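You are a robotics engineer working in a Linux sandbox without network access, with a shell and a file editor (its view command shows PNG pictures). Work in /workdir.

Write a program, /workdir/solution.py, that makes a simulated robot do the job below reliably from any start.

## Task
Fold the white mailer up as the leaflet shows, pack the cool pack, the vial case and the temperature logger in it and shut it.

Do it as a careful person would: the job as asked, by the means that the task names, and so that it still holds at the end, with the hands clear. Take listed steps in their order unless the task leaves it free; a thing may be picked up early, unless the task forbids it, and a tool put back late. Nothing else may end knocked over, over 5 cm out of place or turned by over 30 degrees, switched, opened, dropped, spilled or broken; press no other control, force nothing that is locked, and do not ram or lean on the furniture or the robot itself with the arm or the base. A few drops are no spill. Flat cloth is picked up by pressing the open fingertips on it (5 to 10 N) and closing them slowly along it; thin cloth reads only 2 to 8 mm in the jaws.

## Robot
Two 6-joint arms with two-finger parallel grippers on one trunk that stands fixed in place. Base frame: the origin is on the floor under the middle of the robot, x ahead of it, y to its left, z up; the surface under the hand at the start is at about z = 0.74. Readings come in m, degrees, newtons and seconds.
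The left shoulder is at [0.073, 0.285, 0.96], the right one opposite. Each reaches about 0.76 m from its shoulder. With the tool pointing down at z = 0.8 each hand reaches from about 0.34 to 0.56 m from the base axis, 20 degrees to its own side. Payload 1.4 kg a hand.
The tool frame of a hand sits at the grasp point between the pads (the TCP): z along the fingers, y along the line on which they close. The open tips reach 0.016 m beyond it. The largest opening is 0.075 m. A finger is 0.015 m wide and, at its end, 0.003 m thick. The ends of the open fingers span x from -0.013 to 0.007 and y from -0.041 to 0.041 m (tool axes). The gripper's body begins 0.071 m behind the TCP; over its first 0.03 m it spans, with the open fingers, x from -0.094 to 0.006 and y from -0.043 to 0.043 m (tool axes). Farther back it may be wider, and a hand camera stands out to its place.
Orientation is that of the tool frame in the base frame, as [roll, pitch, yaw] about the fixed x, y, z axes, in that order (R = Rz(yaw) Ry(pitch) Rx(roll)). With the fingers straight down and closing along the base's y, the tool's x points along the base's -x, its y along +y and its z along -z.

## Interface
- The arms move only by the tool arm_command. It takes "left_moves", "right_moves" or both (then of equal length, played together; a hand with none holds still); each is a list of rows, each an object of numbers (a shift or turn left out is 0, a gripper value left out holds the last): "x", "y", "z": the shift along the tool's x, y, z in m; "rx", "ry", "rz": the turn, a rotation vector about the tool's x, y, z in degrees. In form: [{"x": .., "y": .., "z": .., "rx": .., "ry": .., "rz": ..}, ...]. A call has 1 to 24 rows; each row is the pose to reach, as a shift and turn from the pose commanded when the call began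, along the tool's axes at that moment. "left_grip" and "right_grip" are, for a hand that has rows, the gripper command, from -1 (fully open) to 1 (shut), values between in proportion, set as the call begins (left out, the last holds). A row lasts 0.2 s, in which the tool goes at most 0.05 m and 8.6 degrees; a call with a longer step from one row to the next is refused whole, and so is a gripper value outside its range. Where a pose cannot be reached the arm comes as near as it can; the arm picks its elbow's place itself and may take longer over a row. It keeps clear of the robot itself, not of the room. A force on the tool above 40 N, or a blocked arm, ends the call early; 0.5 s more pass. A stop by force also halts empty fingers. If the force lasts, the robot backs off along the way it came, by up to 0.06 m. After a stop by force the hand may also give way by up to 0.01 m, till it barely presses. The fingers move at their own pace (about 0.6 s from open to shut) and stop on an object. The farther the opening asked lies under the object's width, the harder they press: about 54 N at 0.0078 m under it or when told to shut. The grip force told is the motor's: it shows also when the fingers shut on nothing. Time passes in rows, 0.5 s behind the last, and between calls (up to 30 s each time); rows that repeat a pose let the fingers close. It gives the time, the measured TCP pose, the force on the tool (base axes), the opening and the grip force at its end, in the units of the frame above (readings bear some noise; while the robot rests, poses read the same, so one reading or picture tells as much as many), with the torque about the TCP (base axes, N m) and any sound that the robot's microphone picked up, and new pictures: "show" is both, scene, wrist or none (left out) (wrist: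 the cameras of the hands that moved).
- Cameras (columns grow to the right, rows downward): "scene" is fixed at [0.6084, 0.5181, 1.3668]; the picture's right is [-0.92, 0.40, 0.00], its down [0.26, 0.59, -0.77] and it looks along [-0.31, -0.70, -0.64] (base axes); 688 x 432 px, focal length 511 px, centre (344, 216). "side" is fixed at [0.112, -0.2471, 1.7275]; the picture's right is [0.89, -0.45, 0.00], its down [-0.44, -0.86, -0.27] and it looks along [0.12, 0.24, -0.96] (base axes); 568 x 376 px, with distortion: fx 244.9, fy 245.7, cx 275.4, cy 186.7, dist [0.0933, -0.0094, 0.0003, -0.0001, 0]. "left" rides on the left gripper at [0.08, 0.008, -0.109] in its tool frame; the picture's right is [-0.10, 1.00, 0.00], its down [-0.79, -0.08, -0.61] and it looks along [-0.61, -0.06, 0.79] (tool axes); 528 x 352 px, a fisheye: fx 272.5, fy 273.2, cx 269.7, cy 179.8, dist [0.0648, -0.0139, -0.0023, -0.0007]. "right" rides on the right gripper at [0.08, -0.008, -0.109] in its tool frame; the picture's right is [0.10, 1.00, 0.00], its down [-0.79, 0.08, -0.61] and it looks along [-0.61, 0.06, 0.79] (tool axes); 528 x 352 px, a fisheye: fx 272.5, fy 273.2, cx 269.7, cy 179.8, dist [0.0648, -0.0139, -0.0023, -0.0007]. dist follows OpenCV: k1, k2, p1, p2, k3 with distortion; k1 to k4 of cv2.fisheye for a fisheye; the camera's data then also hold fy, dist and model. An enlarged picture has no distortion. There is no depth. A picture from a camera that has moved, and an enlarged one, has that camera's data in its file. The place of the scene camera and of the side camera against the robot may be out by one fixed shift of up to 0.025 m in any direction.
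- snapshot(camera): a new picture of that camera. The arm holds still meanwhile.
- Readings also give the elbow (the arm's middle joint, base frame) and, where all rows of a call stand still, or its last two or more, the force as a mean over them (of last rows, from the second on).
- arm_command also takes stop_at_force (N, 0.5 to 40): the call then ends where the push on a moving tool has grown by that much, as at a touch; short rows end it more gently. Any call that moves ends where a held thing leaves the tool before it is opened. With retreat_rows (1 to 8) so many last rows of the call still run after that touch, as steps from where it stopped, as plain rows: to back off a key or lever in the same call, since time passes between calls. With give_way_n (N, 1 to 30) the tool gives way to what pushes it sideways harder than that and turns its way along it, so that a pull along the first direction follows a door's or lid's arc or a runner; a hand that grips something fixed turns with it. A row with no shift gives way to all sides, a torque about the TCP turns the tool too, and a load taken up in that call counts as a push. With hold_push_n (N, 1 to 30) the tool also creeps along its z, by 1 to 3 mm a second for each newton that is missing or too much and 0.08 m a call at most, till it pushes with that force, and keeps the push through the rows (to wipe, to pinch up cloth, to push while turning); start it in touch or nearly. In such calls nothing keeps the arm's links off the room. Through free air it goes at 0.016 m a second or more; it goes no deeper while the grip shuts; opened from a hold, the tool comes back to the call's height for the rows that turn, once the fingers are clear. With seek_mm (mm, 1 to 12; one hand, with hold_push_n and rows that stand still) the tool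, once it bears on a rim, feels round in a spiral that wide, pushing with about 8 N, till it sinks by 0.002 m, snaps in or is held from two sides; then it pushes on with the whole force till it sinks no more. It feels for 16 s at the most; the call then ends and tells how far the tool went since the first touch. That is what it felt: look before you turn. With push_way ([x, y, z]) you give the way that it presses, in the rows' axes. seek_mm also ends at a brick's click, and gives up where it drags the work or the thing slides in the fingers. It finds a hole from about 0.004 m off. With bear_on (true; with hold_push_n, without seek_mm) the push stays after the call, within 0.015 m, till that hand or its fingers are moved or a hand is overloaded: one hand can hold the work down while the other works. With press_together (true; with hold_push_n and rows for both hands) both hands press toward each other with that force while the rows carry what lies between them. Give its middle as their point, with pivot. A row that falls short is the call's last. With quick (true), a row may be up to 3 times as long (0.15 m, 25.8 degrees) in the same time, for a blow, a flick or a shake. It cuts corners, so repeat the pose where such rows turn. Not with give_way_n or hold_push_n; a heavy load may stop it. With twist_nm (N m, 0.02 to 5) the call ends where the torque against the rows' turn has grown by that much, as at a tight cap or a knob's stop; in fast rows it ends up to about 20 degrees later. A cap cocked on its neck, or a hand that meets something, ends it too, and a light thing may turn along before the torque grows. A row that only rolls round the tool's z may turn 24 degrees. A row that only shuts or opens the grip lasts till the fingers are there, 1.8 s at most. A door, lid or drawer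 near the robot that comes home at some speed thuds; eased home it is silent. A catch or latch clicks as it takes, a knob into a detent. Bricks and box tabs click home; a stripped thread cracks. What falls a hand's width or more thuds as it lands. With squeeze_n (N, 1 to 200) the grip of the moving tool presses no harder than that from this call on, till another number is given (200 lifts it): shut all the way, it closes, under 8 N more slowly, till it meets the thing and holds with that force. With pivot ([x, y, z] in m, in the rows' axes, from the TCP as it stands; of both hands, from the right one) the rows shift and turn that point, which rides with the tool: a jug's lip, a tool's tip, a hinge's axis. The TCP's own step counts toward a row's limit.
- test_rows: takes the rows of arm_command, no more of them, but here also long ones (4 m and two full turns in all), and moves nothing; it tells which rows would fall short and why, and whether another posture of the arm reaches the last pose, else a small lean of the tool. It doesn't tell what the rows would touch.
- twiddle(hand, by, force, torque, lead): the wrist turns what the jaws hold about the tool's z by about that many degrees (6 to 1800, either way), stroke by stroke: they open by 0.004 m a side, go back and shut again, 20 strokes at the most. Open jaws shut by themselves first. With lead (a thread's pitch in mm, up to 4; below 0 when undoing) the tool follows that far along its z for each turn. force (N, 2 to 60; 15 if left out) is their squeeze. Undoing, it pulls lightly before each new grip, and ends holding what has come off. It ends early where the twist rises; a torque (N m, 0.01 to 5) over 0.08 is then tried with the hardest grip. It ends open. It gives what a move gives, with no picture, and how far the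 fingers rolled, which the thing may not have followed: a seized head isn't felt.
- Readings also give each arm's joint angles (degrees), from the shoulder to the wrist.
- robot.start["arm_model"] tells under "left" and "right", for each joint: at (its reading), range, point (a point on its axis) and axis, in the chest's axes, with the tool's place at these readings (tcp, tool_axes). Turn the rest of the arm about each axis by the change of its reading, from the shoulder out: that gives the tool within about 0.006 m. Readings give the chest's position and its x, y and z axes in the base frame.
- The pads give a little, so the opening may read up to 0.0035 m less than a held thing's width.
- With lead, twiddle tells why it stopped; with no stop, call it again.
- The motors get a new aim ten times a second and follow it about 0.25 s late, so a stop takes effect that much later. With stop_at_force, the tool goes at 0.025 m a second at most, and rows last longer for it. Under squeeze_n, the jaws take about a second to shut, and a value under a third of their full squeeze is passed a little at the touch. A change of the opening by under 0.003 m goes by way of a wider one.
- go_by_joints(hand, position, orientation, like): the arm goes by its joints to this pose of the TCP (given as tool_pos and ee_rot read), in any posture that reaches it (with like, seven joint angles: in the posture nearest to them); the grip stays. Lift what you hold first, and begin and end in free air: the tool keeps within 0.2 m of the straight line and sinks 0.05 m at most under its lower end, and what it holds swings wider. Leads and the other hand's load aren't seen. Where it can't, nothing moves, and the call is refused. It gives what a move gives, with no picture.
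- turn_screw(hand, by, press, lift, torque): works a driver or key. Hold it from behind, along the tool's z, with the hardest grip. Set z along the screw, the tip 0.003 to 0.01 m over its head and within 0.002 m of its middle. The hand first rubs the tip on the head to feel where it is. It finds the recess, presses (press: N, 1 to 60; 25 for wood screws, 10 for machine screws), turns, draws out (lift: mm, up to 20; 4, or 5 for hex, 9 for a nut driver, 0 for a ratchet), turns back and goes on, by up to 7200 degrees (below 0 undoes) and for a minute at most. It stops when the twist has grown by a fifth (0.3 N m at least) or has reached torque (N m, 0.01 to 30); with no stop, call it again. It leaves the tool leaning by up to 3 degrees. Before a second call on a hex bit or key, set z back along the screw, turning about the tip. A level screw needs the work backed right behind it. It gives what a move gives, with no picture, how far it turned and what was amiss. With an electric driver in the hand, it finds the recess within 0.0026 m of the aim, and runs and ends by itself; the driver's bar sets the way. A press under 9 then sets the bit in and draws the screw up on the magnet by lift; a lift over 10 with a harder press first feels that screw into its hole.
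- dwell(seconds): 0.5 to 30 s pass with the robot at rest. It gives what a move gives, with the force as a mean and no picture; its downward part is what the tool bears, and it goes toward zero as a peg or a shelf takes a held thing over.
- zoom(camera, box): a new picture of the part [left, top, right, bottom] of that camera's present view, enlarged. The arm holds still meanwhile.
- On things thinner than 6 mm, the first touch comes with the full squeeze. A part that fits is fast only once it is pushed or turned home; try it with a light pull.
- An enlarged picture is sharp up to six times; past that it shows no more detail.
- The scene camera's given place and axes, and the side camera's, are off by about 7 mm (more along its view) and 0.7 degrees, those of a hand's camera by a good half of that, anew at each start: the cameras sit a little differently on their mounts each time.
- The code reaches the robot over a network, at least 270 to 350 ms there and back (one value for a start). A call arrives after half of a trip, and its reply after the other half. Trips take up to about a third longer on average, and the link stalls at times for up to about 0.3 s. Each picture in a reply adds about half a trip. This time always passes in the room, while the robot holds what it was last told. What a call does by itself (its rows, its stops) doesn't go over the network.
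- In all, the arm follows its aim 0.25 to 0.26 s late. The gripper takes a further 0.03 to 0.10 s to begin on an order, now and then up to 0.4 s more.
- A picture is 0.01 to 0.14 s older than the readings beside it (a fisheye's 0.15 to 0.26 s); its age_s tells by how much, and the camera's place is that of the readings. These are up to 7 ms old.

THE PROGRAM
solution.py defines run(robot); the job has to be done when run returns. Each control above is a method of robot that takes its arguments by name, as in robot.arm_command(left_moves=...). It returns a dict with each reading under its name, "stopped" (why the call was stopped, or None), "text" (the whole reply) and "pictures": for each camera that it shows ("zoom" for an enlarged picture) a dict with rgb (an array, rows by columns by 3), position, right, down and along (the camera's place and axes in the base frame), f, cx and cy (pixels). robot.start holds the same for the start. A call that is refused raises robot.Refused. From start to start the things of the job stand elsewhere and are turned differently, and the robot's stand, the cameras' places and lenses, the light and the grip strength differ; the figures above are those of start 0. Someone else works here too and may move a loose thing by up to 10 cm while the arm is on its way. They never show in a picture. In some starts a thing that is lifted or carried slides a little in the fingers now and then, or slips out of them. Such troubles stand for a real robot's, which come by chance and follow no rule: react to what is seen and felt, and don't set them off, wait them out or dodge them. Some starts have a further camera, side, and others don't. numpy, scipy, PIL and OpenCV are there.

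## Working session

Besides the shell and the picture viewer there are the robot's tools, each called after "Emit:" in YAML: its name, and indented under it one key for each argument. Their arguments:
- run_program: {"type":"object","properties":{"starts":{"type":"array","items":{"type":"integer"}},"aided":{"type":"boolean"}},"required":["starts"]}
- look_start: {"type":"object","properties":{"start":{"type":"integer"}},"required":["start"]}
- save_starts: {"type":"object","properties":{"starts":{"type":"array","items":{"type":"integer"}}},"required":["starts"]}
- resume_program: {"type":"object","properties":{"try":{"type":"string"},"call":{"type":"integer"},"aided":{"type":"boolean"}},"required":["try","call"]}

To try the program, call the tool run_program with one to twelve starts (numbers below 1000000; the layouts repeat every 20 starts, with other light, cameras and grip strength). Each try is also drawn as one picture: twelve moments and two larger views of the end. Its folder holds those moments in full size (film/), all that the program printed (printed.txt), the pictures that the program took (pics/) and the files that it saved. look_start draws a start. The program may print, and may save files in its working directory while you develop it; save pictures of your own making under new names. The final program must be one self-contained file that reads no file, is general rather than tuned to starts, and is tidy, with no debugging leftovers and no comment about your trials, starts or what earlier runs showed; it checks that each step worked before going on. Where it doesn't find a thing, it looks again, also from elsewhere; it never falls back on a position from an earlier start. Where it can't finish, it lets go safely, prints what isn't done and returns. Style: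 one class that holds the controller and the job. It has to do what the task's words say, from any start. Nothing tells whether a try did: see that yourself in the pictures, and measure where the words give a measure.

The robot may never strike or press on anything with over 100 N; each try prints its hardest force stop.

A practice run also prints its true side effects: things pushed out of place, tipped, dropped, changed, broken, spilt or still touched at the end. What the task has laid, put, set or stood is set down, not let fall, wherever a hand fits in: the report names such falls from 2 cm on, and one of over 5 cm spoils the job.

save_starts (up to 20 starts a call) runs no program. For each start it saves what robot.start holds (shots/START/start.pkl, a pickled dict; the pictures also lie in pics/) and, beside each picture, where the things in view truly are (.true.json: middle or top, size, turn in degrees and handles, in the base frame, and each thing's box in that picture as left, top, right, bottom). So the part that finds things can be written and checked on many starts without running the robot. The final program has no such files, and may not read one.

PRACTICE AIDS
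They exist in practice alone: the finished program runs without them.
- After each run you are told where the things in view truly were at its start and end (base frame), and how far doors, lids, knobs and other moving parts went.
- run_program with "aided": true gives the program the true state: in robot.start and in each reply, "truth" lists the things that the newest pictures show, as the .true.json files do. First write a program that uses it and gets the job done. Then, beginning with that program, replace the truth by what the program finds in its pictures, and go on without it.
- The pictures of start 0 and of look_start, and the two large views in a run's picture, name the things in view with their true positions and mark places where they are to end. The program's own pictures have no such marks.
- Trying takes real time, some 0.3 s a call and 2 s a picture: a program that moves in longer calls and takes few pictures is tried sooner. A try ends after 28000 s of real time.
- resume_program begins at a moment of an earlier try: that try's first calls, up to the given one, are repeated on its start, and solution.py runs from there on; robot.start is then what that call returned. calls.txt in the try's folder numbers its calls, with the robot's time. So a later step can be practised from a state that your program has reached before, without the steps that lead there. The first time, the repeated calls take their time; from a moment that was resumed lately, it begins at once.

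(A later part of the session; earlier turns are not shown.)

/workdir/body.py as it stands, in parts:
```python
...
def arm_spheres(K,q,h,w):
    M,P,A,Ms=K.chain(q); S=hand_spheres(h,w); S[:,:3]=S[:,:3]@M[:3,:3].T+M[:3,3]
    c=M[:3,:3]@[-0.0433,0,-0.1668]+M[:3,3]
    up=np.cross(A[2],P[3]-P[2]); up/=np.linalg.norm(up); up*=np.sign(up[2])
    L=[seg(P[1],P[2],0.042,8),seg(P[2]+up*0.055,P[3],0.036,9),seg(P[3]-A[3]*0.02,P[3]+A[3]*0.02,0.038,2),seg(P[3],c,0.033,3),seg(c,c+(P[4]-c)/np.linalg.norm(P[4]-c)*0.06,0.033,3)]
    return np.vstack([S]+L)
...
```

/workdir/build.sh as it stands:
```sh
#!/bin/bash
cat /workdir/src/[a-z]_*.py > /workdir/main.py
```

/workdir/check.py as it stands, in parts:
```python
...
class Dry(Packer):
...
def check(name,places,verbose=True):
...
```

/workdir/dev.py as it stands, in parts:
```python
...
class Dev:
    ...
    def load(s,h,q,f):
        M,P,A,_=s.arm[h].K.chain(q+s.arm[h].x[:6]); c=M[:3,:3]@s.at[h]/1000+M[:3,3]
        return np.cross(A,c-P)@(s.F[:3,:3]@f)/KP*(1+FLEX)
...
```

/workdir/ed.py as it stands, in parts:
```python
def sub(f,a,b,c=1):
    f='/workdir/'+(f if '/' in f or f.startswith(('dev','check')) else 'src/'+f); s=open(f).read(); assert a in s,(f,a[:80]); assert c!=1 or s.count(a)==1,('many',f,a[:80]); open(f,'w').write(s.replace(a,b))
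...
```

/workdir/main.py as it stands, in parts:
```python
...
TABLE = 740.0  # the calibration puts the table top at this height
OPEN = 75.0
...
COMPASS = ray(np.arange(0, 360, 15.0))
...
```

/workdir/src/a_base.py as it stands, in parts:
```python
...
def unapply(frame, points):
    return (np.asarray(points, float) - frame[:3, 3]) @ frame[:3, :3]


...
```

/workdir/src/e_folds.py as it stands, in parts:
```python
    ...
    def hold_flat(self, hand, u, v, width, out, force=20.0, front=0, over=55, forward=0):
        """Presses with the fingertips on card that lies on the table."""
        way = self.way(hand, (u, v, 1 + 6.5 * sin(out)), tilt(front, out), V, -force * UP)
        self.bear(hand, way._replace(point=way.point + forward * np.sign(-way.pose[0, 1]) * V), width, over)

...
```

```bash
cd /workdir; cat src/e_folds.py; cat check.py; cat ed.py
```

```text
    # ------------------------------------------------------------ holding the mailer and pushing its flaps

    def bear(self, hand, way, width, over=55):
        """Comes down gently on a waypoint and takes up its push."""
        self.move(hand, self.shifted(hand, over * UP, way), width=width, squeeze_n=200)
        self.settle(hand, self.shifted(hand, 10 * UP, way))
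        self.move(hand, self.shifted(hand, 0 * UP, way), step=7)
        self.move(hand, way, step=15, hold=1)

    def hold_flat(self, hand, u, v, width, out, force=20.0, front=0, over=55, forward=0):
        """Presses with the fingertips on card that lies on the table."""
        way = self.way(hand, (u, v, 1 + 6.5 * sin(out)), tilt(front, out), V, -force * UP)
        self.bear(hand, way._replace(point=way.point + forward * np.sign(-way.pose[0, 1]) * V), width, over)

    def gripping(self, hand, u, w, width, front, force=0.0):
        """The waypoint at which the jaws stand astride what is upright on the hand's side."""
        return self.straddling(hand, (90 - width / 2, w), 0, width, (0, -force), front=front, u=u)

    def right_wall(self, hand, wall):
        """Takes a leaning wall by its ear and sets it upright."""
        sign, lean = (1, 48) if wall == "back" else (-1, 18)

        def on_ear(angle, width, force=0.0, over=0.0):
            u, w = (51.5, 1.5) + 22 * ray(angle) + 28 * ray(angle + 90)
            return self.gripping(hand, sign * u, w + over, width, lean + sign * (angle - 90), force)

        start = self.angles[wall]
        self.move(hand, on_ear(start, 36, over=60), on_ear(start, 36), width=36, hold=1)
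        self.move(hand, on_ear(start, 3), width=0, squeeze_n=12, hold=4)
        self.move(hand, on_ear(start, 3, 3), on_ear(94, 3, 7), step=10, hold=1)
        self.move(hand, on_ear(90, 3))
        self.move(hand, on_ear(90, 3), width=36, squeeze_n=200, hold=2)
        self.move(hand, on_ear(90, 36, over=50))

    def hold(self, hand):
        """Holds the mailer by the base, by both ears of this side, or by its finished wall."""
        if min(self.angles[f"{hand} {wall} ear"] for wall in WALLS) < EAR_ANGLE:
            self.move(hand, self.way(hand, (-30, 150, 150), tilt(18, 30), V), width=0)
            self.hold_flat(hand, 18, 36, 0, 30, 16, front=18, over=95)
            return
        locked = self.is_locked(hand)
        for wall in WALLS:
            if self.angles[wall] < 85 and not locked:
                self.right_wall(hand, wall)
        u, w, thickness, lean = (-10, 38, 9.6, 30) if locked else (3, 12, 3, 28)
        self.move(hand, self.gripping(hand, u, 105, 40, lean), width=40)
        self.move(hand, self.gripping(hand, u, w, 40, lean), hold=1)
        self.move(hand, self.gripping(hand, u, w, thickness, lean), width=0, squeeze_n=30, hold=4)
        self.move(hand, self.gripping(hand, u, w, thickness, lean, 14), hold=1)

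    def let_go(self, hand):
        self.move(hand, self.shifted(hand, 0 * UP))
        if self.opening(hand) > 1.5:
            self.move(hand, self.arms[hand].way, width=40, hold=2, squeeze_n=200)
        self.retire(hand, 100)

    def holding(self, action, hand):
        """One hand acts while the other holds the mailer."""
        self.move(hand, self.home(hand), width=0)
        self.hold(OTHER[hand])
        action(hand)
        self.let_go(OTHER[hand])

    def retire(self, hand, height=0):
        self.move(hand, *self.lifting(hand, height), self.home(hand))

    def pry(self, hand, crease, outward, length, x, squeeze, roll, pitch=0):
        """Lifts the edge of a flap that lies flat.

        One finger holds the card inside the crease, the other is shut on the cut edge, and the hand rolls
        about the first.
        """
        def stance(inset, angle, force=0.0, outer=0.0, width=OPEN):
            z = (outward * sin(angle) - UP * cos(angle)) * cos(pitch) - x * sin(pitch)
            spot = np.array([*crease, 3 + 6.5 * sin(pitch)]) + (length - inset) * outward
            way = self.way(hand, spot, z, x, -force * UP, finger=-outward, width=width)
            return way._replace(point=way.point * [1, 1 - 2 * outer, 1])  # the outer finger's share of the push

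        level = -2.3  # the outer fingertip lies on the table, lower than the inner one by the card's thickness
        self.move(OTHER[hand], self.home(OTHER[hand]))
        self.bear(hand, stance(OPEN - 4, level, PRY_PUSH, 0.18), OPEN, 42)
        self.move(hand, stance(OPEN - 5, level, PRY_PUSH, 0.18, OPEN - 2), width=0, squeeze_n=squeeze, hold=3)
        width = max(self.opening(hand), 60)
        self.move(hand, *(stance(width, angle, PRY_PUSH, -0.09, width)
                          for angle in np.linspace(level, roll, int(np.ceil((roll - level) / 8.2)) + 1)[1:]),
                  step=50, twist=8.5)
        self.move(hand, stance(width, roll, PRY_PUSH / 2, 0, width), stance(width, roll / 2, 3, 0, width),
                  width=OPEN, squeeze_n=200)
        self.move(hand, self.shifted(hand, 42 * UP, stance(OPEN - 4, 0)))

    def pushing(self, hand, fold, angle, force=0.0, gap=0.0, radius=None):
        """The waypoint at which the shut fingers bear on a flap that stands at this angle."""
        planned, front, out, _, dig, _ = course(fold, angle)
        radius = planned if radius is None else radius
        along, normal = heading(fold, angle), heading(fold, angle + 90)
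        fingers = FINGERS @ axes(tilt(front, out), fold.x).T
        touching = ((fingers @ along <= max(fold.length - radius, 1)) & (fingers[:, 2] <= fold.top - fold.crease[2]))
        tip = fold.crease + radius * along - (1.5 + gap + (fingers[touching] @ normal).max()) * normal
        tip[2] = max(tip[2], -fingers[:, 2].min())
        return self.way(hand, tip, tilt(front, out), fold.x, force * normal - (force > 0) * dig * along)

    def push_round(self, hand, fold, angle, goal, waypoint=None):
        """Pushes a flap round to an angle, harder wherever it lags behind the fingers' path."""
        waypoint = waypoint or self.pushing
        force, slipped = fold.force, 0.0
        for _ in range(25):
            aim = min(angle + course(fold, angle)[5], goal)
            way = waypoint(hand, fold, aim, force, radius=course(fold, aim)[0] + slipped)
            self.move(hand, way, step=12, hold=1)
            planned, reached = (complex(*(np.array([fold.flat, fold.raised]) @ (tip - fold.crease)))
                                for tip in (self.tip(hand, way.pose), self.tip(hand)))
            lag = np.angle(planned / reached)
            angle = aim - np.degrees(lag)
            limit = course(fold, angle)[3]
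            if angle > goal - fold.slack or (aim == goal and force >= limit):
                return
            behind = lag * abs(reached) / max(self.softness(hand, heading(fold, angle + 90)), 1.2)
            force = float(np.clip(force + (1.8 if angle > goal - 25 else 0.8) * behind, 0.5, limit))
            slipped += abs(reached) - abs(planned)
            slipped -= np.clip(slipped, -fold.slip, fold.slip)

    def ease_back(self, hand, fold, *angles):
        self.move(hand, *(self.pushing(hand, fold, angle) for angle in angles))

    # ------------------------------------------------------------ the front and back walls and their ears

    def pry_wing(self):
        self.pry("right", (170, 82.3), V, 50.2, -U, 9, 22, pitch=22)

    def pry_front(self):
        self.pry("right", (-51.5, 30), -U, 59, V, 11, 22)

    def pry_side(self, hand):
        self.pry(hand, (-25, 159), V, 57.5, -U, 10, 38)

    def raise_lid(self):
        """Shovels one finger in under the pried wing and swings lid and back wall up."""
        def shovel(angle, v, over=0.0, lift=0.0, push=0.0):
            along, normal = heading(BACK_WALL, angle), heading(BACK_WALL, angle + 90)
            slant = turn(UP, np.radians(np.interp(angle, [15, 60], [14, 0])))  # spares reach and room at the back
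            return self.way("right", 51.5 * U + 118 * along + over * normal + v * V, slant @ tilt(0, 64),
                            slant @ -along, lift * normal - push * V, finger=-normal, width=OPEN)

        lean = np.interp(self.place[0], [250, 340], [-8, 14])  # clear of the robot's plate and the table's edge
        self.hold_flat("left", -13 + lean / 4, 60, 40, 34, front=lean)
        self.move("right", shovel(0, 150, 40), width=OPEN)
        self.settle("right", shovel(0, 142, 10))
        self.move("right", shovel(0, 140, 2.7, -1), step=8, hold=1)
        self.move("right", shovel(0, 115, 2.7, -0.5, 1.5), shovel(0, 85, 3.5, 0, 2.5), shovel(0, 66, 4, 0, 4),
                  shovel(15, 66, 0, 2, 1), step=9)
        self.move("right", *(shovel(angle, 66, 0, 2.5) for angle in (30, 45, 60, 75, 90, 104)), step=20)
        self.move("right", *(shovel(angle, 66) for angle in (90, 75, 60, 46)), shovel(46, 160))
        self.move("right", self.way("right", (60, 230, 140), tilt(0, 40), -U))
        self.move("left", *self.lifting("left", 60))

    def fold_front(self):
        start = max(8, self.angles["front"] - 20)
        entry = self.pushing("right", FRONT_WALL, start, radius=69)
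        self.move("right", self.shifted("right", 40 * UP, entry), width=0)
        self.hold_flat("left", 27, 45, 28, 42, 26, forward=10)
        self.move("right", entry, step=12, hold=1)
        self.move("right", self.pushing("right", FRONT_WALL, start, 0.3), step=10, hold=1)
        self.push_round("right", FRONT_WALL, start, 160)
        self.ease_back("right", FRONT_WALL, 145, 130, 110, 90, 70)
        self.move("right", self.way("right", (-100, 80, 110), tilt(33, 18), V), self.home("right"))
        self.move("left", *self.lifting("left", 70))

    def fold_back(self):
        start = np.clip(self.angles["back"] - 17, 25, 65)
        entry = self.pushing("right", BACK_WALL, start)
        aside = self.way("right", (51.5 + 100 * cos(start), 165, 100 * sin(start) - 6), tilt(14, 48), -U)
        self.hold_flat("left", -5, 148, OPEN, 54, 18)
        self.move("right", self.way("right", (60, 220, 130), tilt(10, 40), -U), aside, entry, width=0)
        self.push_round("right", BACK_WALL, start + 4, 161)
        self.ease_back("right", BACK_WALL, 145, 130, 110, 90, 70)
        self.move("right", self.shifted("right", -135 * self.box[:3, 1]), self.way("right", (20, 230, 130), tilt(0, 45), -U))
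        self.move("left", self.shifted("left", 0 * UP), self.way("left", (-5, 190, 70), tilt(0, 50), V))

    def fold_ears(self, hand):
        """Folds both ears of one side in, far enough for them to spring back along the base's edge."""
        back, front = (self.angles[f"{hand} {wall} ear"] for wall in WALLS)
        if back < 35:
            start = min(back, -20) - 12
            entry = self.pushing(hand, BACK_EAR_START, start, gap=8)
            aside = self.shifted(hand, SIDE[hand] * 55 * self.box[:3, 1] + 12 * UP, entry)
            self.move(hand, self.way(hand, (40, 210, 100), tilt(0, 50), BACK_EAR_START.x), aside, entry)
            self.push_round(hand, BACK_EAR_START, start + 20, 102)
            self.ease_back(hand, BACK_EAR_START, 80, 55, 30)
            self.move(hand, self.way(hand, (25, 175, 45), tilt(10, 50), BACK_EAR_START.x))
        if back < EAR_ANGLE:
            self.move(hand, self.way(hand, (15, 200, 60), tilt(22, 45), V), self.way(hand, (45, 155, 28), tilt(22, 45), V),
                      self.pushing(hand, BACK_EAR, 15, gap=3))
            self.push_round(hand, BACK_EAR, 40, 170)
            self.ease_back(hand, BACK_EAR, 140, 115, 90, 70)
            self.move(hand, *self.lifting(hand, 55))
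        if front < EAR_ANGLE:
            entry = self.pushing(hand, FRONT_EAR, min(front - 22, 20), gap=5)
            self.move(hand, self.shifted(hand, 70 * UP, entry), entry)
            self.push_round(hand, FRONT_EAR, min(front - 7, 35), 168)
            self.ease_back(hand, FRONT_EAR, 140, 115, 90, 70)
        self.retire(hand, 65)

    # ------------------------------------------------------------ the side walls

    def straddling(self, hand, spot, out, width, force=(0, 0), front=40, u=18):
        """The waypoint at which the jaws open across a side wall, with the inner finger's pad at (v, w)."""
        z = np.array([sin(front), -sin(out) * cos(front), -cos(out) * cos(front)])
        tip = np.array(spot) + 6 * sin(front) * ray(90 - out)
        return self.way(hand, (u, *tip), z, -U, (0, *force), finger=-V, width=width)

    def fold_side(self, hand):
        """Raises a side wall, rolls its inner wall over the ears and works the tab into its slot."""
        def raising(angle, radius, out, width, force, front, u):
            return self.straddling(hand, (93.4, 1.5) + radius * ray(angle), out, width, force * ray(angle + 90), front, u)

        self.move(hand, self.straddling(hand, (236, 60), 50, 0, front=12, u=0))
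        self.move(hand, self.straddling(hand, (232, 8), 58, 0, front=12, u=0), hold=1)
        self.move(hand, self.straddling(hand, (226, 3), 58, 0, front=12, u=0),
                  self.straddling(hand, (206, 3), 58, 0, front=12, u=0), step=12)
        self.move(hand, raising(12, 108, 58, 0, 1, 12, 0), raising(30, 102, 52, 0, 1, 24, 5),
                  raising(40, 100, 46, 0, 1, 30, 10), step=20)
        self.move(hand, raising(55, 94, 44, 64, 1, 36, 10), width=64, hold=2)
        self.move(hand, raising(65, 80, 42, 64, 1, 40, 14), raising(78, 72, 42, 64, 1, 40, 18),
                  raising(90, 69, 42, 64, 2, 40, 18), step=20)
        # A push close to the narrow top strip folds that strip; one farther out would fold the inner wall alone.
        for top, radius, out, force, drag in ((20, 8, 42, 7, 0), (40, 8, 42, 7, 1), (60, 10, 42, 6, 2),
                                              (80, 12, 38, 6, 3), (95, 14, 32, 6, 3.5), (105, 16, 25, 6, 3.5)):
            along, normal = ray(110 + top), ray(200 + top)
            spot = WALL_TOP + 6.6 * ray(90 + top) + radius * along - 1.5 * normal
            self.move(hand, self.straddling(hand, spot, out, 64, force * normal + drag * along), step=12, hold=1)
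        for angle, radius, out, width, force in ((205, 38, 24, 50, 2.5), (215, 40, 16, 44, 2.5), (230, 44, 6, 40, 2)):
            normal = ray(angle + 90)
            spot = (WALL_TOP + 6.6 * ray(45 + angle / 2) + radius * ray(angle)
                    - (1.5 + 3 * max(0, sin(angle + out))) * normal)
            self.move(hand, self.straddling(hand, spot, out, width, force * normal - (3, 0)),
                      width=width, step=12, hold=1, squeeze_n=25)
        self.move(hand, self.straddling(hand, (73, 18), 0, 22, (-1, 0)), self.straddling(hand, (85.3, 20), 7, 9.6),
                  width=0, step=20, hold=4)
        for out, force in ((0, 0), (-8, 4), (-15, 6), (0, 0)):
            self.move(hand, self.straddling(hand, (85.3, 19), out, 9.6, (0, -force)), step=12, hold=2)
        self.move(hand, self.arms[hand].way, width=max(35, self.opening(hand) + 20), hold=2, squeeze_n=200)
        self.retire(hand, 70)

    # ------------------------------------------------------------ packing

    def pack(self, name):
        picked = self.pick(name, packing_grasps(name))
        if picked is None:
            self.park(name, self.work_area(self.place))
            return
        hand, grasp = picked
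        v, roll = SLOTS[name]

        def over(u, height, roll):
            return (self.box @ pose((u, v, 3 + height + grasp.width / 2 * abs(sin(roll))), turn(U, np.radians(roll)))
                    @ on_table((0, 0, grasp.yaw)) @ pose(-TABLE * UP) @ grasp.tool)

        self.move(hand, self.shifted(hand, 60 * UP), self.way(hand, (-25, 200, 90), tilt(PACKING_LEAN), -U),
                  *(Way(tool, NO_PUSH, FINGERTIP) for tool in (over(-15, 85, 0), over(-4, 70, roll))), step=25)
        self.settle(hand, Way(over(0, 30, roll), NO_PUSH, FINGERTIP))
        self.items.pop(name)
        self.set_down(hand, grasp, over(1, 0, roll), grasp.width + 8, 85 * UP - 12 * self.box[:3, 0])

    # ------------------------------------------------------------ the lid

    def fold_wing(self, hand):
        """Pushes a wing round with the front finger and pinches it flat against the upright lid."""
        def pad(forward, v, width, force=NO_PUSH):
            return self.way(hand, WING.crease + forward * WING.raised + v * V, (sin(10), -sin(68), -cos(68)), -UP,
                            force, finger=-U, width=width)

        def waypoint(_, fold, angle, force, radius):
            lean = np.interp(angle, [70, 115], [6, 0])  # the lid gives way until the wing is upright
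            v, forward = radius * ray(angle) - np.interp(angle, [0, 90], [4.5, 1.5]) * ray(angle + 90)
            return pad(lean + forward, v, 50, force * heading(fold, angle + 90))

        outside = self.way(hand, (20, 200, 170), (0.2, -1, -0.8), V - UP)
        self.move(hand, outside, pad(-30, 100, 50), pad(-30, 39, 50), width=50)
        self.push_round(hand, WING, 0, 120, waypoint)
        self.move(hand, pad(30, -28, 42, -2 * V), pad(8, -38, 11), width=11, step=8, hold=3)
        self.move(hand, pad(8, -38, 11), width=60, hold=2)
        self.move(hand, pad(50, -5, 60), pad(50, 100, 60), outside, self.home(hand))

    def fold_tuck(self, hand):
        """Clamps the tuck flap from the side and rolls it forward over the lid's edge."""
        def clamp(angle, back=0.0, off=0.0):
            along = np.insert(ray(86 + angle), 1, 0)
            z = -unit(V + along)
            return self.way(hand, np.insert(lid_point(86 - back, 86), 1, 36) + 24 * along - off * z, z, V)

        # The lid is leant back at the end, since the wrist can't roll farther.
        rolled = {angle: clamp(angle, 22 * max(0, angle - 45) / 35) for angle in (15, 30, 45, 52, 60, 75, 80)}
        self.move(hand, self.way(hand, (0, 220, 220), (0.3, -1, -1), V), clamp(0, off=60), width=60)
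        self.move(hand, clamp(0), hold=1)
        self.move(hand, clamp(0), width=0, hold=4, squeeze_n=40)
        self.move(hand, *(rolled[angle] for angle in (15, 30, 45, 60, 75, 80)), hold=1)
        self.move(hand, *(rolled[angle] for angle in (75, 60, 52)))
        self.move(hand, clamp(52, 3), width=40, hold=2, squeeze_n=200)
        self.move(hand, clamp(52, 3, 70), self.home(hand))

    def shut_lid(self, hand):
        """Swings the lid down with the tuck flap caged between the fingers, so that it goes in behind the wall."""
        def jaws(spot, lean, width, force=(0, 0), finger=-U, v=8):
            z = (sin(lean) * cos(18), -sin(18), -cos(lean) * cos(18))
            u, w = spot + 6 * sin(18) * ray(90 + lean)
            return self.way(hand, (u, v, w), z, V, (force[0], 0, force[1]), finger=finger, width=width)

        holder = OTHER[hand]
        self.move(holder, self.way(holder, (-8, 130, 110), tilt(0, 50), V), width=50)
        self.bear(holder, self.way(holder, (-8, 85.5, 68), tilt(0, 50), V, -15 * UP), 50, 15)
        first, _ = tuck_push(self.angles["back"] + self.angles["lid"], self.angles["tuck"], 34, self.angles["back"])
        self.move(hand, jaws(np.array([-20, 215]), 10, 50, v=120), jaws(first + (4, 20), 16, 50, v=20), width=50)
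        trim = np.zeros(2)
        for lid, tuck, radius, lean, width in SHUTTING:
            spot, force = tuck_push(lid, tuck, radius, np.interp(lid, [86, 95], [85, 90]), lean if width < 50 else None)
            self.move(hand, jaws(spot, lean, width, force + trim), width=width, step=12, hold=1)
            lag = self.tip(hand, self.arms[hand].way.pose) - self.tip(hand)
            trim = np.clip(trim + lag[[0, 2]] * (0.18, 0.28), -3, 3)
        for lid, lean, width, force in ((166, 0, 41, 4.5), (166, 0, 72, 4.5), (180, 5, 72, 6), (180, 5, 72, 12)):
            spot = lid_point(lid, 90, 62) + 1.5 * ray(lid - 90)
            self.move(hand, jaws(spot, lean, width, (0, -force), finger=U), width=width, step=10, hold=1)
        self.retire(hand, 60)
        self.retire(holder, 50)
# dry run of the steps: joint limits, gaps, room needed
import sys,pickle,inspect,numpy as np,cv2
import main; from main import *
import body,kin
ST=pickle.load(open('/workdir/shots/9/start.pkl','rb')); KK={h:kin.Kin(ST['arm_model'][h]) for h in HANDS}
DIST=[cv2.distanceTransform((RASTER!=i).astype(np.uint8),cv2.DIST_L2,5) for i in range(len(PANELS))]
def card_gap(S,box,angles,skip=()):
    P=unapply(box,S[:,:3]); best=(999,'',0)
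    for i,(n,F) in enumerate(zip(PANELS,panel_frames(angles))):
        if n in skip: continue
        p=unapply(F,P); c=np.clip(np.round(p[:,:2]+300),0,599).astype(int)
        d=np.hypot(DIST[i][c[:,1],c[:,0]]+np.linalg.norm(p[:,:2]+300-c,axis=1)*(np.abs(p[:,:2]).max(1)>299),p[:,2]-1.5)-1.5-S[:,3]
        best=min(best,(d.min(),n,int(d.argmin())))
    return best
class R: start=ST; Refused=KeyError
class Dry(Packer):
    def __init__(s,place,angles):
        super().__init__(R); s.place=np.array(place,float); s.angles.update(angles); s.reply=dict(ST); s.reply.update(stopped=None,text=''); s.rec={}; s.far=900; s.left=600; s.near=100; s.on=False
        for h in HANDS: s.move(h,s.aimed(h,*LOOKOUTS[0]))
        s.on=True
    def note(s,k,v,info=''):
        if k not in s.rec or v<s.rec[k][0]:
            fr=[f for f in inspect.stack(0)[2:12] if f.filename.endswith('main.py') and f.function not in('play','move','settle','take_views','<genexpr>','bear','retire','ease_back','push_round','hold_flat','hold_floor')]
            s.rec[k]=(v,f'{fr[0].function}:{fr[0].lineno}' if fr else '',info)
    def measured(s,hand):
        w=s.arms[hand].way; f=np.linalg.norm(w.force)
        return pose(-w.force/f*(4 if f<20 and s.lagging() else 0))@w.pose if f else w.pose
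    def lagging(s): return any(f.function=='push_round' for f in inspect.stack(0)[1:5])
    def opening(s,h): return max(s.arms[h].width,getattr(s,'held',0))
    def send(s,rows,options):
        for row in rows:
            S={}
            for h in HANDS:
                a=s.arms[h]; way,q,qc=row[h] if h in row else (a.way,a.joints,a.sent)
                S[h]=(body.arm_spheres(KK[h],qc,h,a.width),body.arm_spheres(KK[h],q,h,a.width)*1000)
                if h in row and s.on:
                    m=np.degrees(np.minimum(q-a.limits[:,0],a.limits[:,1]-q)); s.note('joint',m.min(),f'{h[0]}J{m.argmin()+1}')
                    s.note('elbow',np.degrees(q[2]),h[0]); s.note('plat',1000*body.platform_gap(S[h][0]),h[0])
                    P=S[h][1][:-17-6]; P=np.vstack([P,S[h][1][-17:]]); w=P[:,2]-TABLE
                    s.note('behind',-((P[:,0]+P[:,3]*1.1-0.466*np.minimum(w,270)).max()-s.place[0]),h[0])
                    if h=='left':
                        k=P[:,0]>300; s.note('left',-((P[k,1]+P[k,3]-np.interp(w[k]-P[k,3],[70,71,135,136],[5,25,25,50])).max(initial=0)-s.place[1]))
                    B=S[h][1][S[h][1][:,3]>0]; s.note('table',(B[:,2]-B[:,3]-TABLE).min(),h[0])
                    g=card_gap(B,s.box,s.angles,s.skip); s.note('card',g[0],f'{h[0]} {g[1]} {g[2]}')
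            if s.on: s.note('arms',1000*body.gap(S['left'][0],S['right'][0]))
        for hand,(way,joints,sent) in rows[-1].items():
            a=s.arms[hand]; a.way,a.joints,a.sent=way,joints,sent; s.reply[hand+'_joint angles']=np.insert(np.degrees(joints),2,0)
    def take_views(s,paths): s.play(paths,dict.fromkeys(paths,OPEN),step=45,twist=8); return []
    def look(s,*a,**k): s.take_views({h:[s.aimed(h,*LOOKOUTS[0])] for h in HANDS})
    def pick(s,name,grasps):
        h='left' if name=='cool pack' else 'right'; s.items[name]=np.array([450,400*SIDE[h],15*SIDE[h]]); g=grasps[0]; s.on=False
        s.move(h,Way(pose(CARRY*UP)@on_table(s.items[name])@g.tool,NO_PUSH,FINGERTIP),width=g.width); s.held=g.width; s.on=True; return h,g
A0={'right wing':10}; A1={**A0,'back':48}; A2={**A1,'front':6,'left inner':16,'right inner':16}
A3={**A2,'front':87,'left front ear':-33,'right front ear':-33}; A4={**A3,'back':88,'front':82,'left back ear':-33,'right back ear':-33}
A5={**A4,**{f'{h} {w} ear':85 for h in HANDS for w in('front','back')}}
A6={**A5,**{f'{h} {w}':90 for h in HANDS for w in('wall','top','inner')},'back':86}; A7={**A6,'left wing':88,'right wing':88}; A8={**A7,'tuck':51,'back':84}
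LID=('back','lid','tuck','left wing','right wing','left back ear','right back ear')
def holding(d,a,h): d.holding(a,h)
A45={**A4,'back':78,'right front ear':85,'right back ear':85}
STEPS={'looks':(A6,lambda d:[d.take_views({h:[d.aimed(h,*l)] for h in HANDS}) for l in LOOKOUTS],()),'looks0':({},lambda d:[d.take_views({h:[d.aimed(h,*l)] for h in HANDS}) for l in LOOKOUTS],()),'wingpry':({},lambda d:d.pry_wing(),()),'lid':(A0,lambda d:d.raise_lid(),()),'frontpry':(A1,lambda d:d.pry_front(),()),
 'sidepry':(A1,lambda d:[(d.pry_side(h),d.look()) for h in HANDS],()),'front':(A2,lambda d:d.fold_front(),()),'back':(A3,lambda d:d.fold_back(),LID),
 'earsL':(A45,lambda d:holding(d,d.fold_ears,'left'),()),'earsR':(A4,lambda d:holding(d,d.fold_ears,'right'),()),'sideL':(A5,lambda d:holding(d,d.fold_side,'left'),()),'sideR':({**A5,'right wing':0,'left wall':90,'left top':90,'left inner':90},lambda d:holding(d,d.fold_side,'right'),()),
 'pack':(A6,lambda d:[(d.pack(n),d.look()) for n in SLOTS],()),'wingL':(A6,lambda d:holding(d,d.fold_wing,'left'),()),'wingR':(A6,lambda d:holding(d,d.fold_wing,'right'),()),
 'tuck':(A7,lambda d:holding(d,d.fold_tuck,'right'),LID),'shut':(A8,lambda d:d.shut_lid('right'),LID),
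 'slide':({},lambda d:d.slide(d.place+[5,5,3]),()),'slide2':(A4,lambda d:d.slide(d.place+[5,5,3]),()),'slide3':(A6,lambda d:d.slide(d.place+[5,5,3]),()),'close':({},lambda d:d.tour(CLOSE_UPS),())}
def check(name,places,verbose=True):
    A,f,skip=STEPS[name]; rec={}
    for p in places:
        d=Dry(p,A); d.skip=skip
        try: f(d); d.look()
        except RuntimeError as e: d.note('fail',-1,str(e)); import traceback; print('   FAIL',p,e,[f'{x.name}:{x.lineno}' for x in traceback.extract_tb(sys.exc_info()[2])][2:5])
        for k,v in d.rec.items():
            if k not in rec or v[0]<rec[k][0]: rec[k]=v+(p,)
    lim=dict(joint=3,elbow=42,plat=15,arms=14,behind=-140,left=-435,table=8,card=4)
    print(name,' '.join(f'{k} {rec[k][0]:.0f}' for k in lim if k in rec))
    for k in lim:
        if k in rec and rec[k][0]<lim[k]: print('      ',k,f'{rec[k][0]:.0f}',*rec[k][1:])
if __name__=='__main__':
    names=sys.argv[1].split(',') if sys.argv[1]!='all' else STEPS
    places=eval(sys.argv[2]) if len(sys.argv)>2 else [(390,0,0)]
    for n in names: check(n,places)
def sub(f,a,b,c=1):
    f='/workdir/'+(f if '/' in f or f.startswith(('dev','check')) else 'src/'+f); s=open(f).read(); assert a in s,(f,a[:80]); assert c!=1 or s.count(a)==1,('many',f,a[:80]); open(f,'w').write(s.replace(a,b))
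def cut(f,a,b,new):
    """replace from the start of a up to (not including) b"""
    f='/workdir/'+(f if '/' in f or f.startswith(('dev','check')) else 'src/'+f); s=open(f).read(); i=s.index(a); j=s.index(b,i+len(a)) if b else len(s); open(f,'w').write(s[:i]+new+s[j:])
```

```bash
cd /workdir; grep '^==' runs/052_start9/log.txt | head -30
```

```text
== 30 look t=79.0 real=106
== 36 look t=91.8 real=124
== 41 prepare t=107.7 real=150
== 41 end t=107.7 real=150
== 53 look t=136.3 real=177
== 59 look t=149.2 real=191
== 76 look t=188.5 real=227
== 76 lift_lid t=188.5 real=227
== 76 end t=188.5 real=227
== 82 look t=202.1 real=241
== 94 look t=224.7 real=261
== 106 look t=248.8 real=287
== 118 look t=273.6 real=314
== 118 pry_walls t=273.6 real=314
== 118 end t=273.6 real=314
== 122 look t=282.4 real=323
== 143 look t=322.7 real=356
== 169 look t=371.6 real=407
== 175 look t=384.4 real=419
== 198 look t=429.1 real=466
== 198 raise_walls t=429.1 real=466
== 198 end t=429.1 real=467
== 233 look t=498.1 real=558
== 246 look t=521.3 real=580
== 284 look t=594.3 real=672
== 284 turn_ears t=594.3 real=672
== 284 end t=594.3 real=672
== 315 look t=653.3 real=741
== 342 look t=701.2 real=792
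== 370 look t=750.5 real=837
```

```bash
cd /workdir; cat body.py; cat s1.py | head -30; python3 -c "
import json;d=json.load(open('poses.json'));print(d)
d=json.load(open('items.json'));print(str(d)[:2500])"
```

```text
import numpy as np
from kin import *
def seg(a,b,r,n): return np.c_[np.linspace(a,b,n),np.full(n,r)]
def finger_pts(w,fine=True):
    P=[]
    for d in ([0,4,9,15,21,28,36,44,52,60,68,76,83] if fine else [0,15,28,44,58,70,83]):
        th=np.interp(d,[0,28,68],[3,7,24]); x0=np.interp(d,[0,50,60,70],[-8,-53,-70,-95]); x1=np.interp(d,[0,30],[5,7])
        for x in np.linspace(x0,x1,max(2,int((x1-x0)/(9 if fine else 16))+2)):
            for s in (-1,1):
                P.append([x,s*(w/2+th),16-d]); P.append([x,s*w/2,16-d])
    return np.array(P)/1000
def hand_spheres(h,w):
    F=finger_pts(w,False); S=[np.c_[F,np.zeros(len(F))]]
    for x in (-0.082,-0.044,-0.006): S.append(seg([x,-0.034,-0.080],[x,0.034,-0.080],0.013,5))
    S.append(seg([-0.044,0,-0.11],[-0.044,0,-0.17],0.032,4))
    S.append(seg([-0.08,0,-0.11],[-0.08,0,-0.115],0.02,1))
    y=0.008 if h=='left' else -0.008
    S.append(seg([-0.02,0,-0.135],[0.085,y,-0.122],0.008,8)); S.append([[0.089,y,-0.121,0.022]])
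    return np.vstack(S)
def arm_spheres(K,q,h,w):
    M,P,A,Ms=K.chain(q); S=hand_spheres(h,w); S[:,:3]=S[:,:3]@M[:3,:3].T+M[:3,3]
    c=M[:3,:3]@[-0.0433,0,-0.1668]+M[:3,3]
    up=np.cross(A[2],P[3]-P[2]); up/=np.linalg.norm(up); up*=np.sign(up[2])
    L=[seg(P[1],P[2],0.042,8),seg(P[2]+up*0.055,P[3],0.036,9),seg(P[3]-A[3]*0.02,P[3]+A[3]*0.02,0.038,2),seg(P[3],c,0.033,3),seg(c,c+(P[4]-c)/np.linalg.norm(P[4]-c)*0.06,0.033,3)]
    return np.vstack([S]+L)
def gap(A,B):
    return (np.linalg.norm(A[:,None,:3]-B[None,:,:3],axis=2)-A[:,None,3]-B[None,:,3]).min()
def platform_gap(S):
    S=S[np.r_[0:len(S)-25,len(S)-12:len(S)]]
    return (np.linalg.norm(np.maximum(0,np.maximum([-0.14,-0.43,0.80]-S[:,:3],S[:,:3]-[0.15,0.43,0.855])),axis=1)-S[:,3]).min()
import pickle,sys,numpy as np,cv2
from main import *
S=pickle.load(open(f'runs/{sys.argv[1]}/shots.pkl','rb'))[int(sys.argv[2]):int(sys.argv[3])]
I=[]
for s in S:
    v=make_view(s['picture'],s['hand'],s['joints'],s['camera']); im=s['picture']['rgb'][:,:,::-1].copy()
    for n,it in ITEMS.items():
        for o in colour_patches(v,it): cv2.polylines(im,[o.astype(np.int32)],True,(255,0,255),1)
    cv2.putText(im,f"{s['n']} {s['hand']}",(5,340),0,0.6,(0,255,255),1)
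    I.append(im)
k=2 if len(I)<=4 else 3
while len(I)%k: I.append(0*I[0])
cv2.imwrite('v/a.jpg',np.vstack([np.hstack(I[i:i+k]) for i in range(0,len(I),k)]))
{'0': [0.287, -0.175, 0.5793821274354314], '1': [0.376, -0.155, 0.05749053448331232], '2': [0.269, -0.108, 0.43691601018101345], '3': [0.283, -0.104, 0.15573349858721608], '4': [0.292, 0.051, 0.20943951023931956], '5': [0.264, 0.006, 0.07181871218451108], '6': [0.377, 0.053, -0.2617993877991494], '7': [0.306, -0.063, -0.21944735775616153], '8': [0.47, -0.135, 0.11012951673739124], '9': [0.355, 0.002, -0.07402715891255873], '10': [0.374, -0.055, 0.13962634015954636], '11': [0.38, -0.052, 0.43691601018101345], '12': [0.38, -0.086, 0.17453292519943295], '13': [0.328, 0.032, 0.17453292519943295], '14': [0.247, -0.056, 0.021527774214961548], '15': [0.471, 0.053, 0.47123889803846897], '16': [0.269, 0.066, 0.0454232794215772], '17': [0.369, -0.084, -0.2513590869843447], '18': [0.432, -0.085, 0.40803050793021844], '19': [0.434, -0.129, 0.21892781203435163]}
{'0': {'cool pack': [0.294, 0.214, -73.0, 0.044, 0.072, 0.017], 'vial case': [0.481, -0.347, -109.0, 0.036, 0.07, 0.018], 'temperature logger': [0.321, -0.45, -161.0, 0.028, 0.058, 0.016]}, '1': {'cool pack': [0.49, 0.167, -37.0, 0.044, 0.072, 0.017], 'vial case': [0.527, -0.344, 169.0, 0.036, 0.07, 0.018], 'temperature logger': [0.292, -0.343, 163.0, 0.028, 0.058, 0.016]}, '2': {'cool pack': [0.514, 0.158, 38.0, 0.044, 0.072, 0.017], 'vial case': [0.371, -0.366, -70.0, 0.036, 0.07, 0.018], 'temperature logger': [0.315, -0.438, 92.0, 0.028, 0.058, 0.016]}, '3': {'cool pack': [0.506, 0.187, 175.0, 0.044, 0.072, 0.017], 'vial case': [0.519, -0.249, 106.0, 0.036, 0.07, 0.018], 'temperature logger': [0.483, -0.339, 134.0, 0.028, 0.058, 0.016]}, '4': {'cool pack': [0.415, 0.298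, 109.0, 0.044, 0.072, 0.017], 'vial case': [0.453, -0.26, -10.0, 0.036, 0.07, 0.018], 'temperature logger': [0.519, -0.137, -74.0, 0.028, 0.058, 0.016]}, '5': {'cool pack': [0.531, 0.292, -148.0, 0.044, 0.072, 0.017], 'vial case': [0.401, -0.163, 44.0, 0.036, 0.07, 0.018], 'temperature logger': [0.294, -0.334, -3.0, 0.028, 0.058, 0.016]}, '6': {'cool pack': [0.417, 0.419, -11.0, 0.044, 0.072, 0.017], 'vial case': [0.556, -0.183, -130.0, 0.036, 0.07, 0.018], 'temperature logger': [0.43, -0.269, -24.0, 0.028, 0.058, 0.016]}, '7': {'cool pack': [0.474, 0.174, 70.0, 0.044, 0.072, 0.017], 'vial case': [0.292, -0.341, 153.0, 0.036, 0.07, 0.018], 'temperature logger': [0.458, -0.302, 48.0, 0.028, 0.058, 0.016]}, '8': {'cool pack': [0.577, 0.156, -59.0, 0.044, 0.072, 0.017], 'vial case': [0.673, -0.313, 69.0, 0.036, 0.07, 0.018], 'temperature logger': [0.668, -0.401, -25.0, 0.028, 0.058, 0.016]}, '9': {'cool pack': [0.512, 0.362, 169.0, 0.044, 0.072, 0.017], 'vial case': [0.294, -0.297, 171.0, 0.036, 0.07, 0.018], 'temperature logger': [0.497, -0.34, 153.0, 0.028, 0.058, 0.016]}, '10': {'cool pack': [0.53, 0.356, 88.0, 0.044, 0.072, 0.017], 'vial case': [0.598, -0.363, 16.0, 0.036, 0.07, 0.018], 'temperature logger': [0.552, -0.227, -59.0, 0.028, 0.058, 0.016]}, '11': {'cool pack': [0.352, 0.28, 64.0, 0.044, 0.072, 0.017], 'vial case': [0.624, -0.385, -49.0, 0.036, 0.07, 0.018], 'temperature logger': [0.301, -0.242, -100.0, 0.028, 0.058, 0.016]}, '12': {'cool pack': [0.42, 0.279, 13.0, 0.044, 0.072, 0.017], 'vial case': [0.581, -0.432, 129.0, 0.036, 0.07, 0.018], 'temperature logger': [0.368, -0.372, -21.0, 0.028, 0.058, 0.016]}, '13': {'cool pack': [0.462, 0.309, -161.0, 0.044, 0.072, 0.017], '
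```

```bash
cd /workdir; cat > k1.py <<'E'
from ed import *
sub('e_folds.py','self.hold_flat("left", -5, 148, OPEN, 54, 18)','self.hold_flat("left", -5, 148, 50, 52, 18)')
sub('e_folds.py','sign, lean = (1, 48) if wall == "back" else (-1, 18)','sign, lean = (1, 51) if wall == "back" else (-1, 18)')
E
python3 k1.py; ./build.sh; cat > k2.py <<'E'
import check; from check import *
LOW={}
old=Dry.send
def send(s,rows,options):
    for row in rows:
        for h in row:
            if s.on:
                S=body.arm_spheres(KK[h],row[h][1],h,s.arms[h].width)*1000; P=S[S[:,2]-S[:,3]-TABLE<24]
                for d in COMPASS.T[::4]: LOW.setdefault(NAME,[]).append(unapply(s.box,P[:,:3])[:,:2]+d*P[:,3:]*0.7)
    old(s,rows,options)
Dry.send=send
for NAME in ['wingpry','lid','frontpry','sidepry','front','back','earsL','earsR','sideL','sideR']:
    check(NAME,[(392,0,0)] if NAME not in('wingpry','lid') else [(300,0,0)])
    P=np.vstack(LOW[NAME]); H=cv2.convexHull(P.astype(np.float32)); H=cv2.approxPolyDP(H,8,True)[:,0]
    print('    hull',H.round().astype(int).tolist())
E
python3 k2.py 2>&1 | tail -60
```

```text
wingpry joint 29 elbow 77 plat 60 arms 53 behind -190 left -208 table 77 card 74
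       behind -190 pry:1311 r (300, 0, 0)
    hull [[173, -141], [173, -53], [160, -60], [161, -141]]
lid joint 22 elbow 104 plat 41 arms 53 behind -238 left -110 table 37 card 31
       behind -238 raise_lid:1373 r (300, 0, 0)
    hull [[242, -245], [246, -159], [179, -67], [14, 72], [-38, 80], [-33, 52], [143, -221]]
frontpry joint 21 elbow 72 plat 74 arms 47 behind 12 left -249 table 80 card 77
    hull [[-33, -9], [-119, -8], [-119, -36], [-33, -36]]
sidepry joint 21 elbow 81 plat 94 arms 53 behind -50 left -249 table 65 card 31
    hull [[-3, -226], [8, -130], [8, 134], [-3, 226], [-30, 226], [-30, -226]]
front joint 29 elbow 105 plat 18 arms 51 behind -44 left -219 table 27 card 10
    hull [[50, 68], [8, 68], [-134, -10], [-138, -41], [-6, -31], [46, 38]]
back joint 26 elbow 74 plat 70 arms 53 behind -196 left -369 table -1 card 38
       behind -196 fold_back:1397 r (392, 0, 0)
       table -1 fold_back:1396 l (392, 0, 0)
    hull [[12, 338], [-11, 325], [-35, 174], [2, -51], [29, 174]]
earsL joint 22 elbow 71 plat 44 arms 51 behind -173 left -370 table 11 card 4
       behind -173 fold_ears:1410 l (392, 0, 0)
       card 4 fold_ears:1411 l left wing 0 (392, 0, 0)
    hull [[107, 97], [55, 147], [-60, 131], [-94, 98], [-155, -96], [-147, -109], [12, -111]]
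earsR joint 22 elbow 71 plat 66 arms 45 behind -173 left -266 table 36 card 3
       behind -173 fold_ears:1410 r (392, 0, 0)
       card 3 fold_ears:1415 r right wing 0 (392, 0, 0)
    hull [[107, -97], [22, 47], [-97, -87], [-60, -131], [55, -147]]
sideL joint 24 elbow 110 plat 44 arms 18 behind -64 left -416 table 14 card -0
       card -0 right_wall:1254 r right wing 0 (392, 0, 0)
    hull [[65, 347], [-23, 332], [-26, -92], [12, -111]]
sideR joint 24 elbow 111 plat 28 arms 14 behind -64 left -233 table 14 card 22
    hull [[65, -347], [70, -319], [16, -68], [-23, -332]]
```

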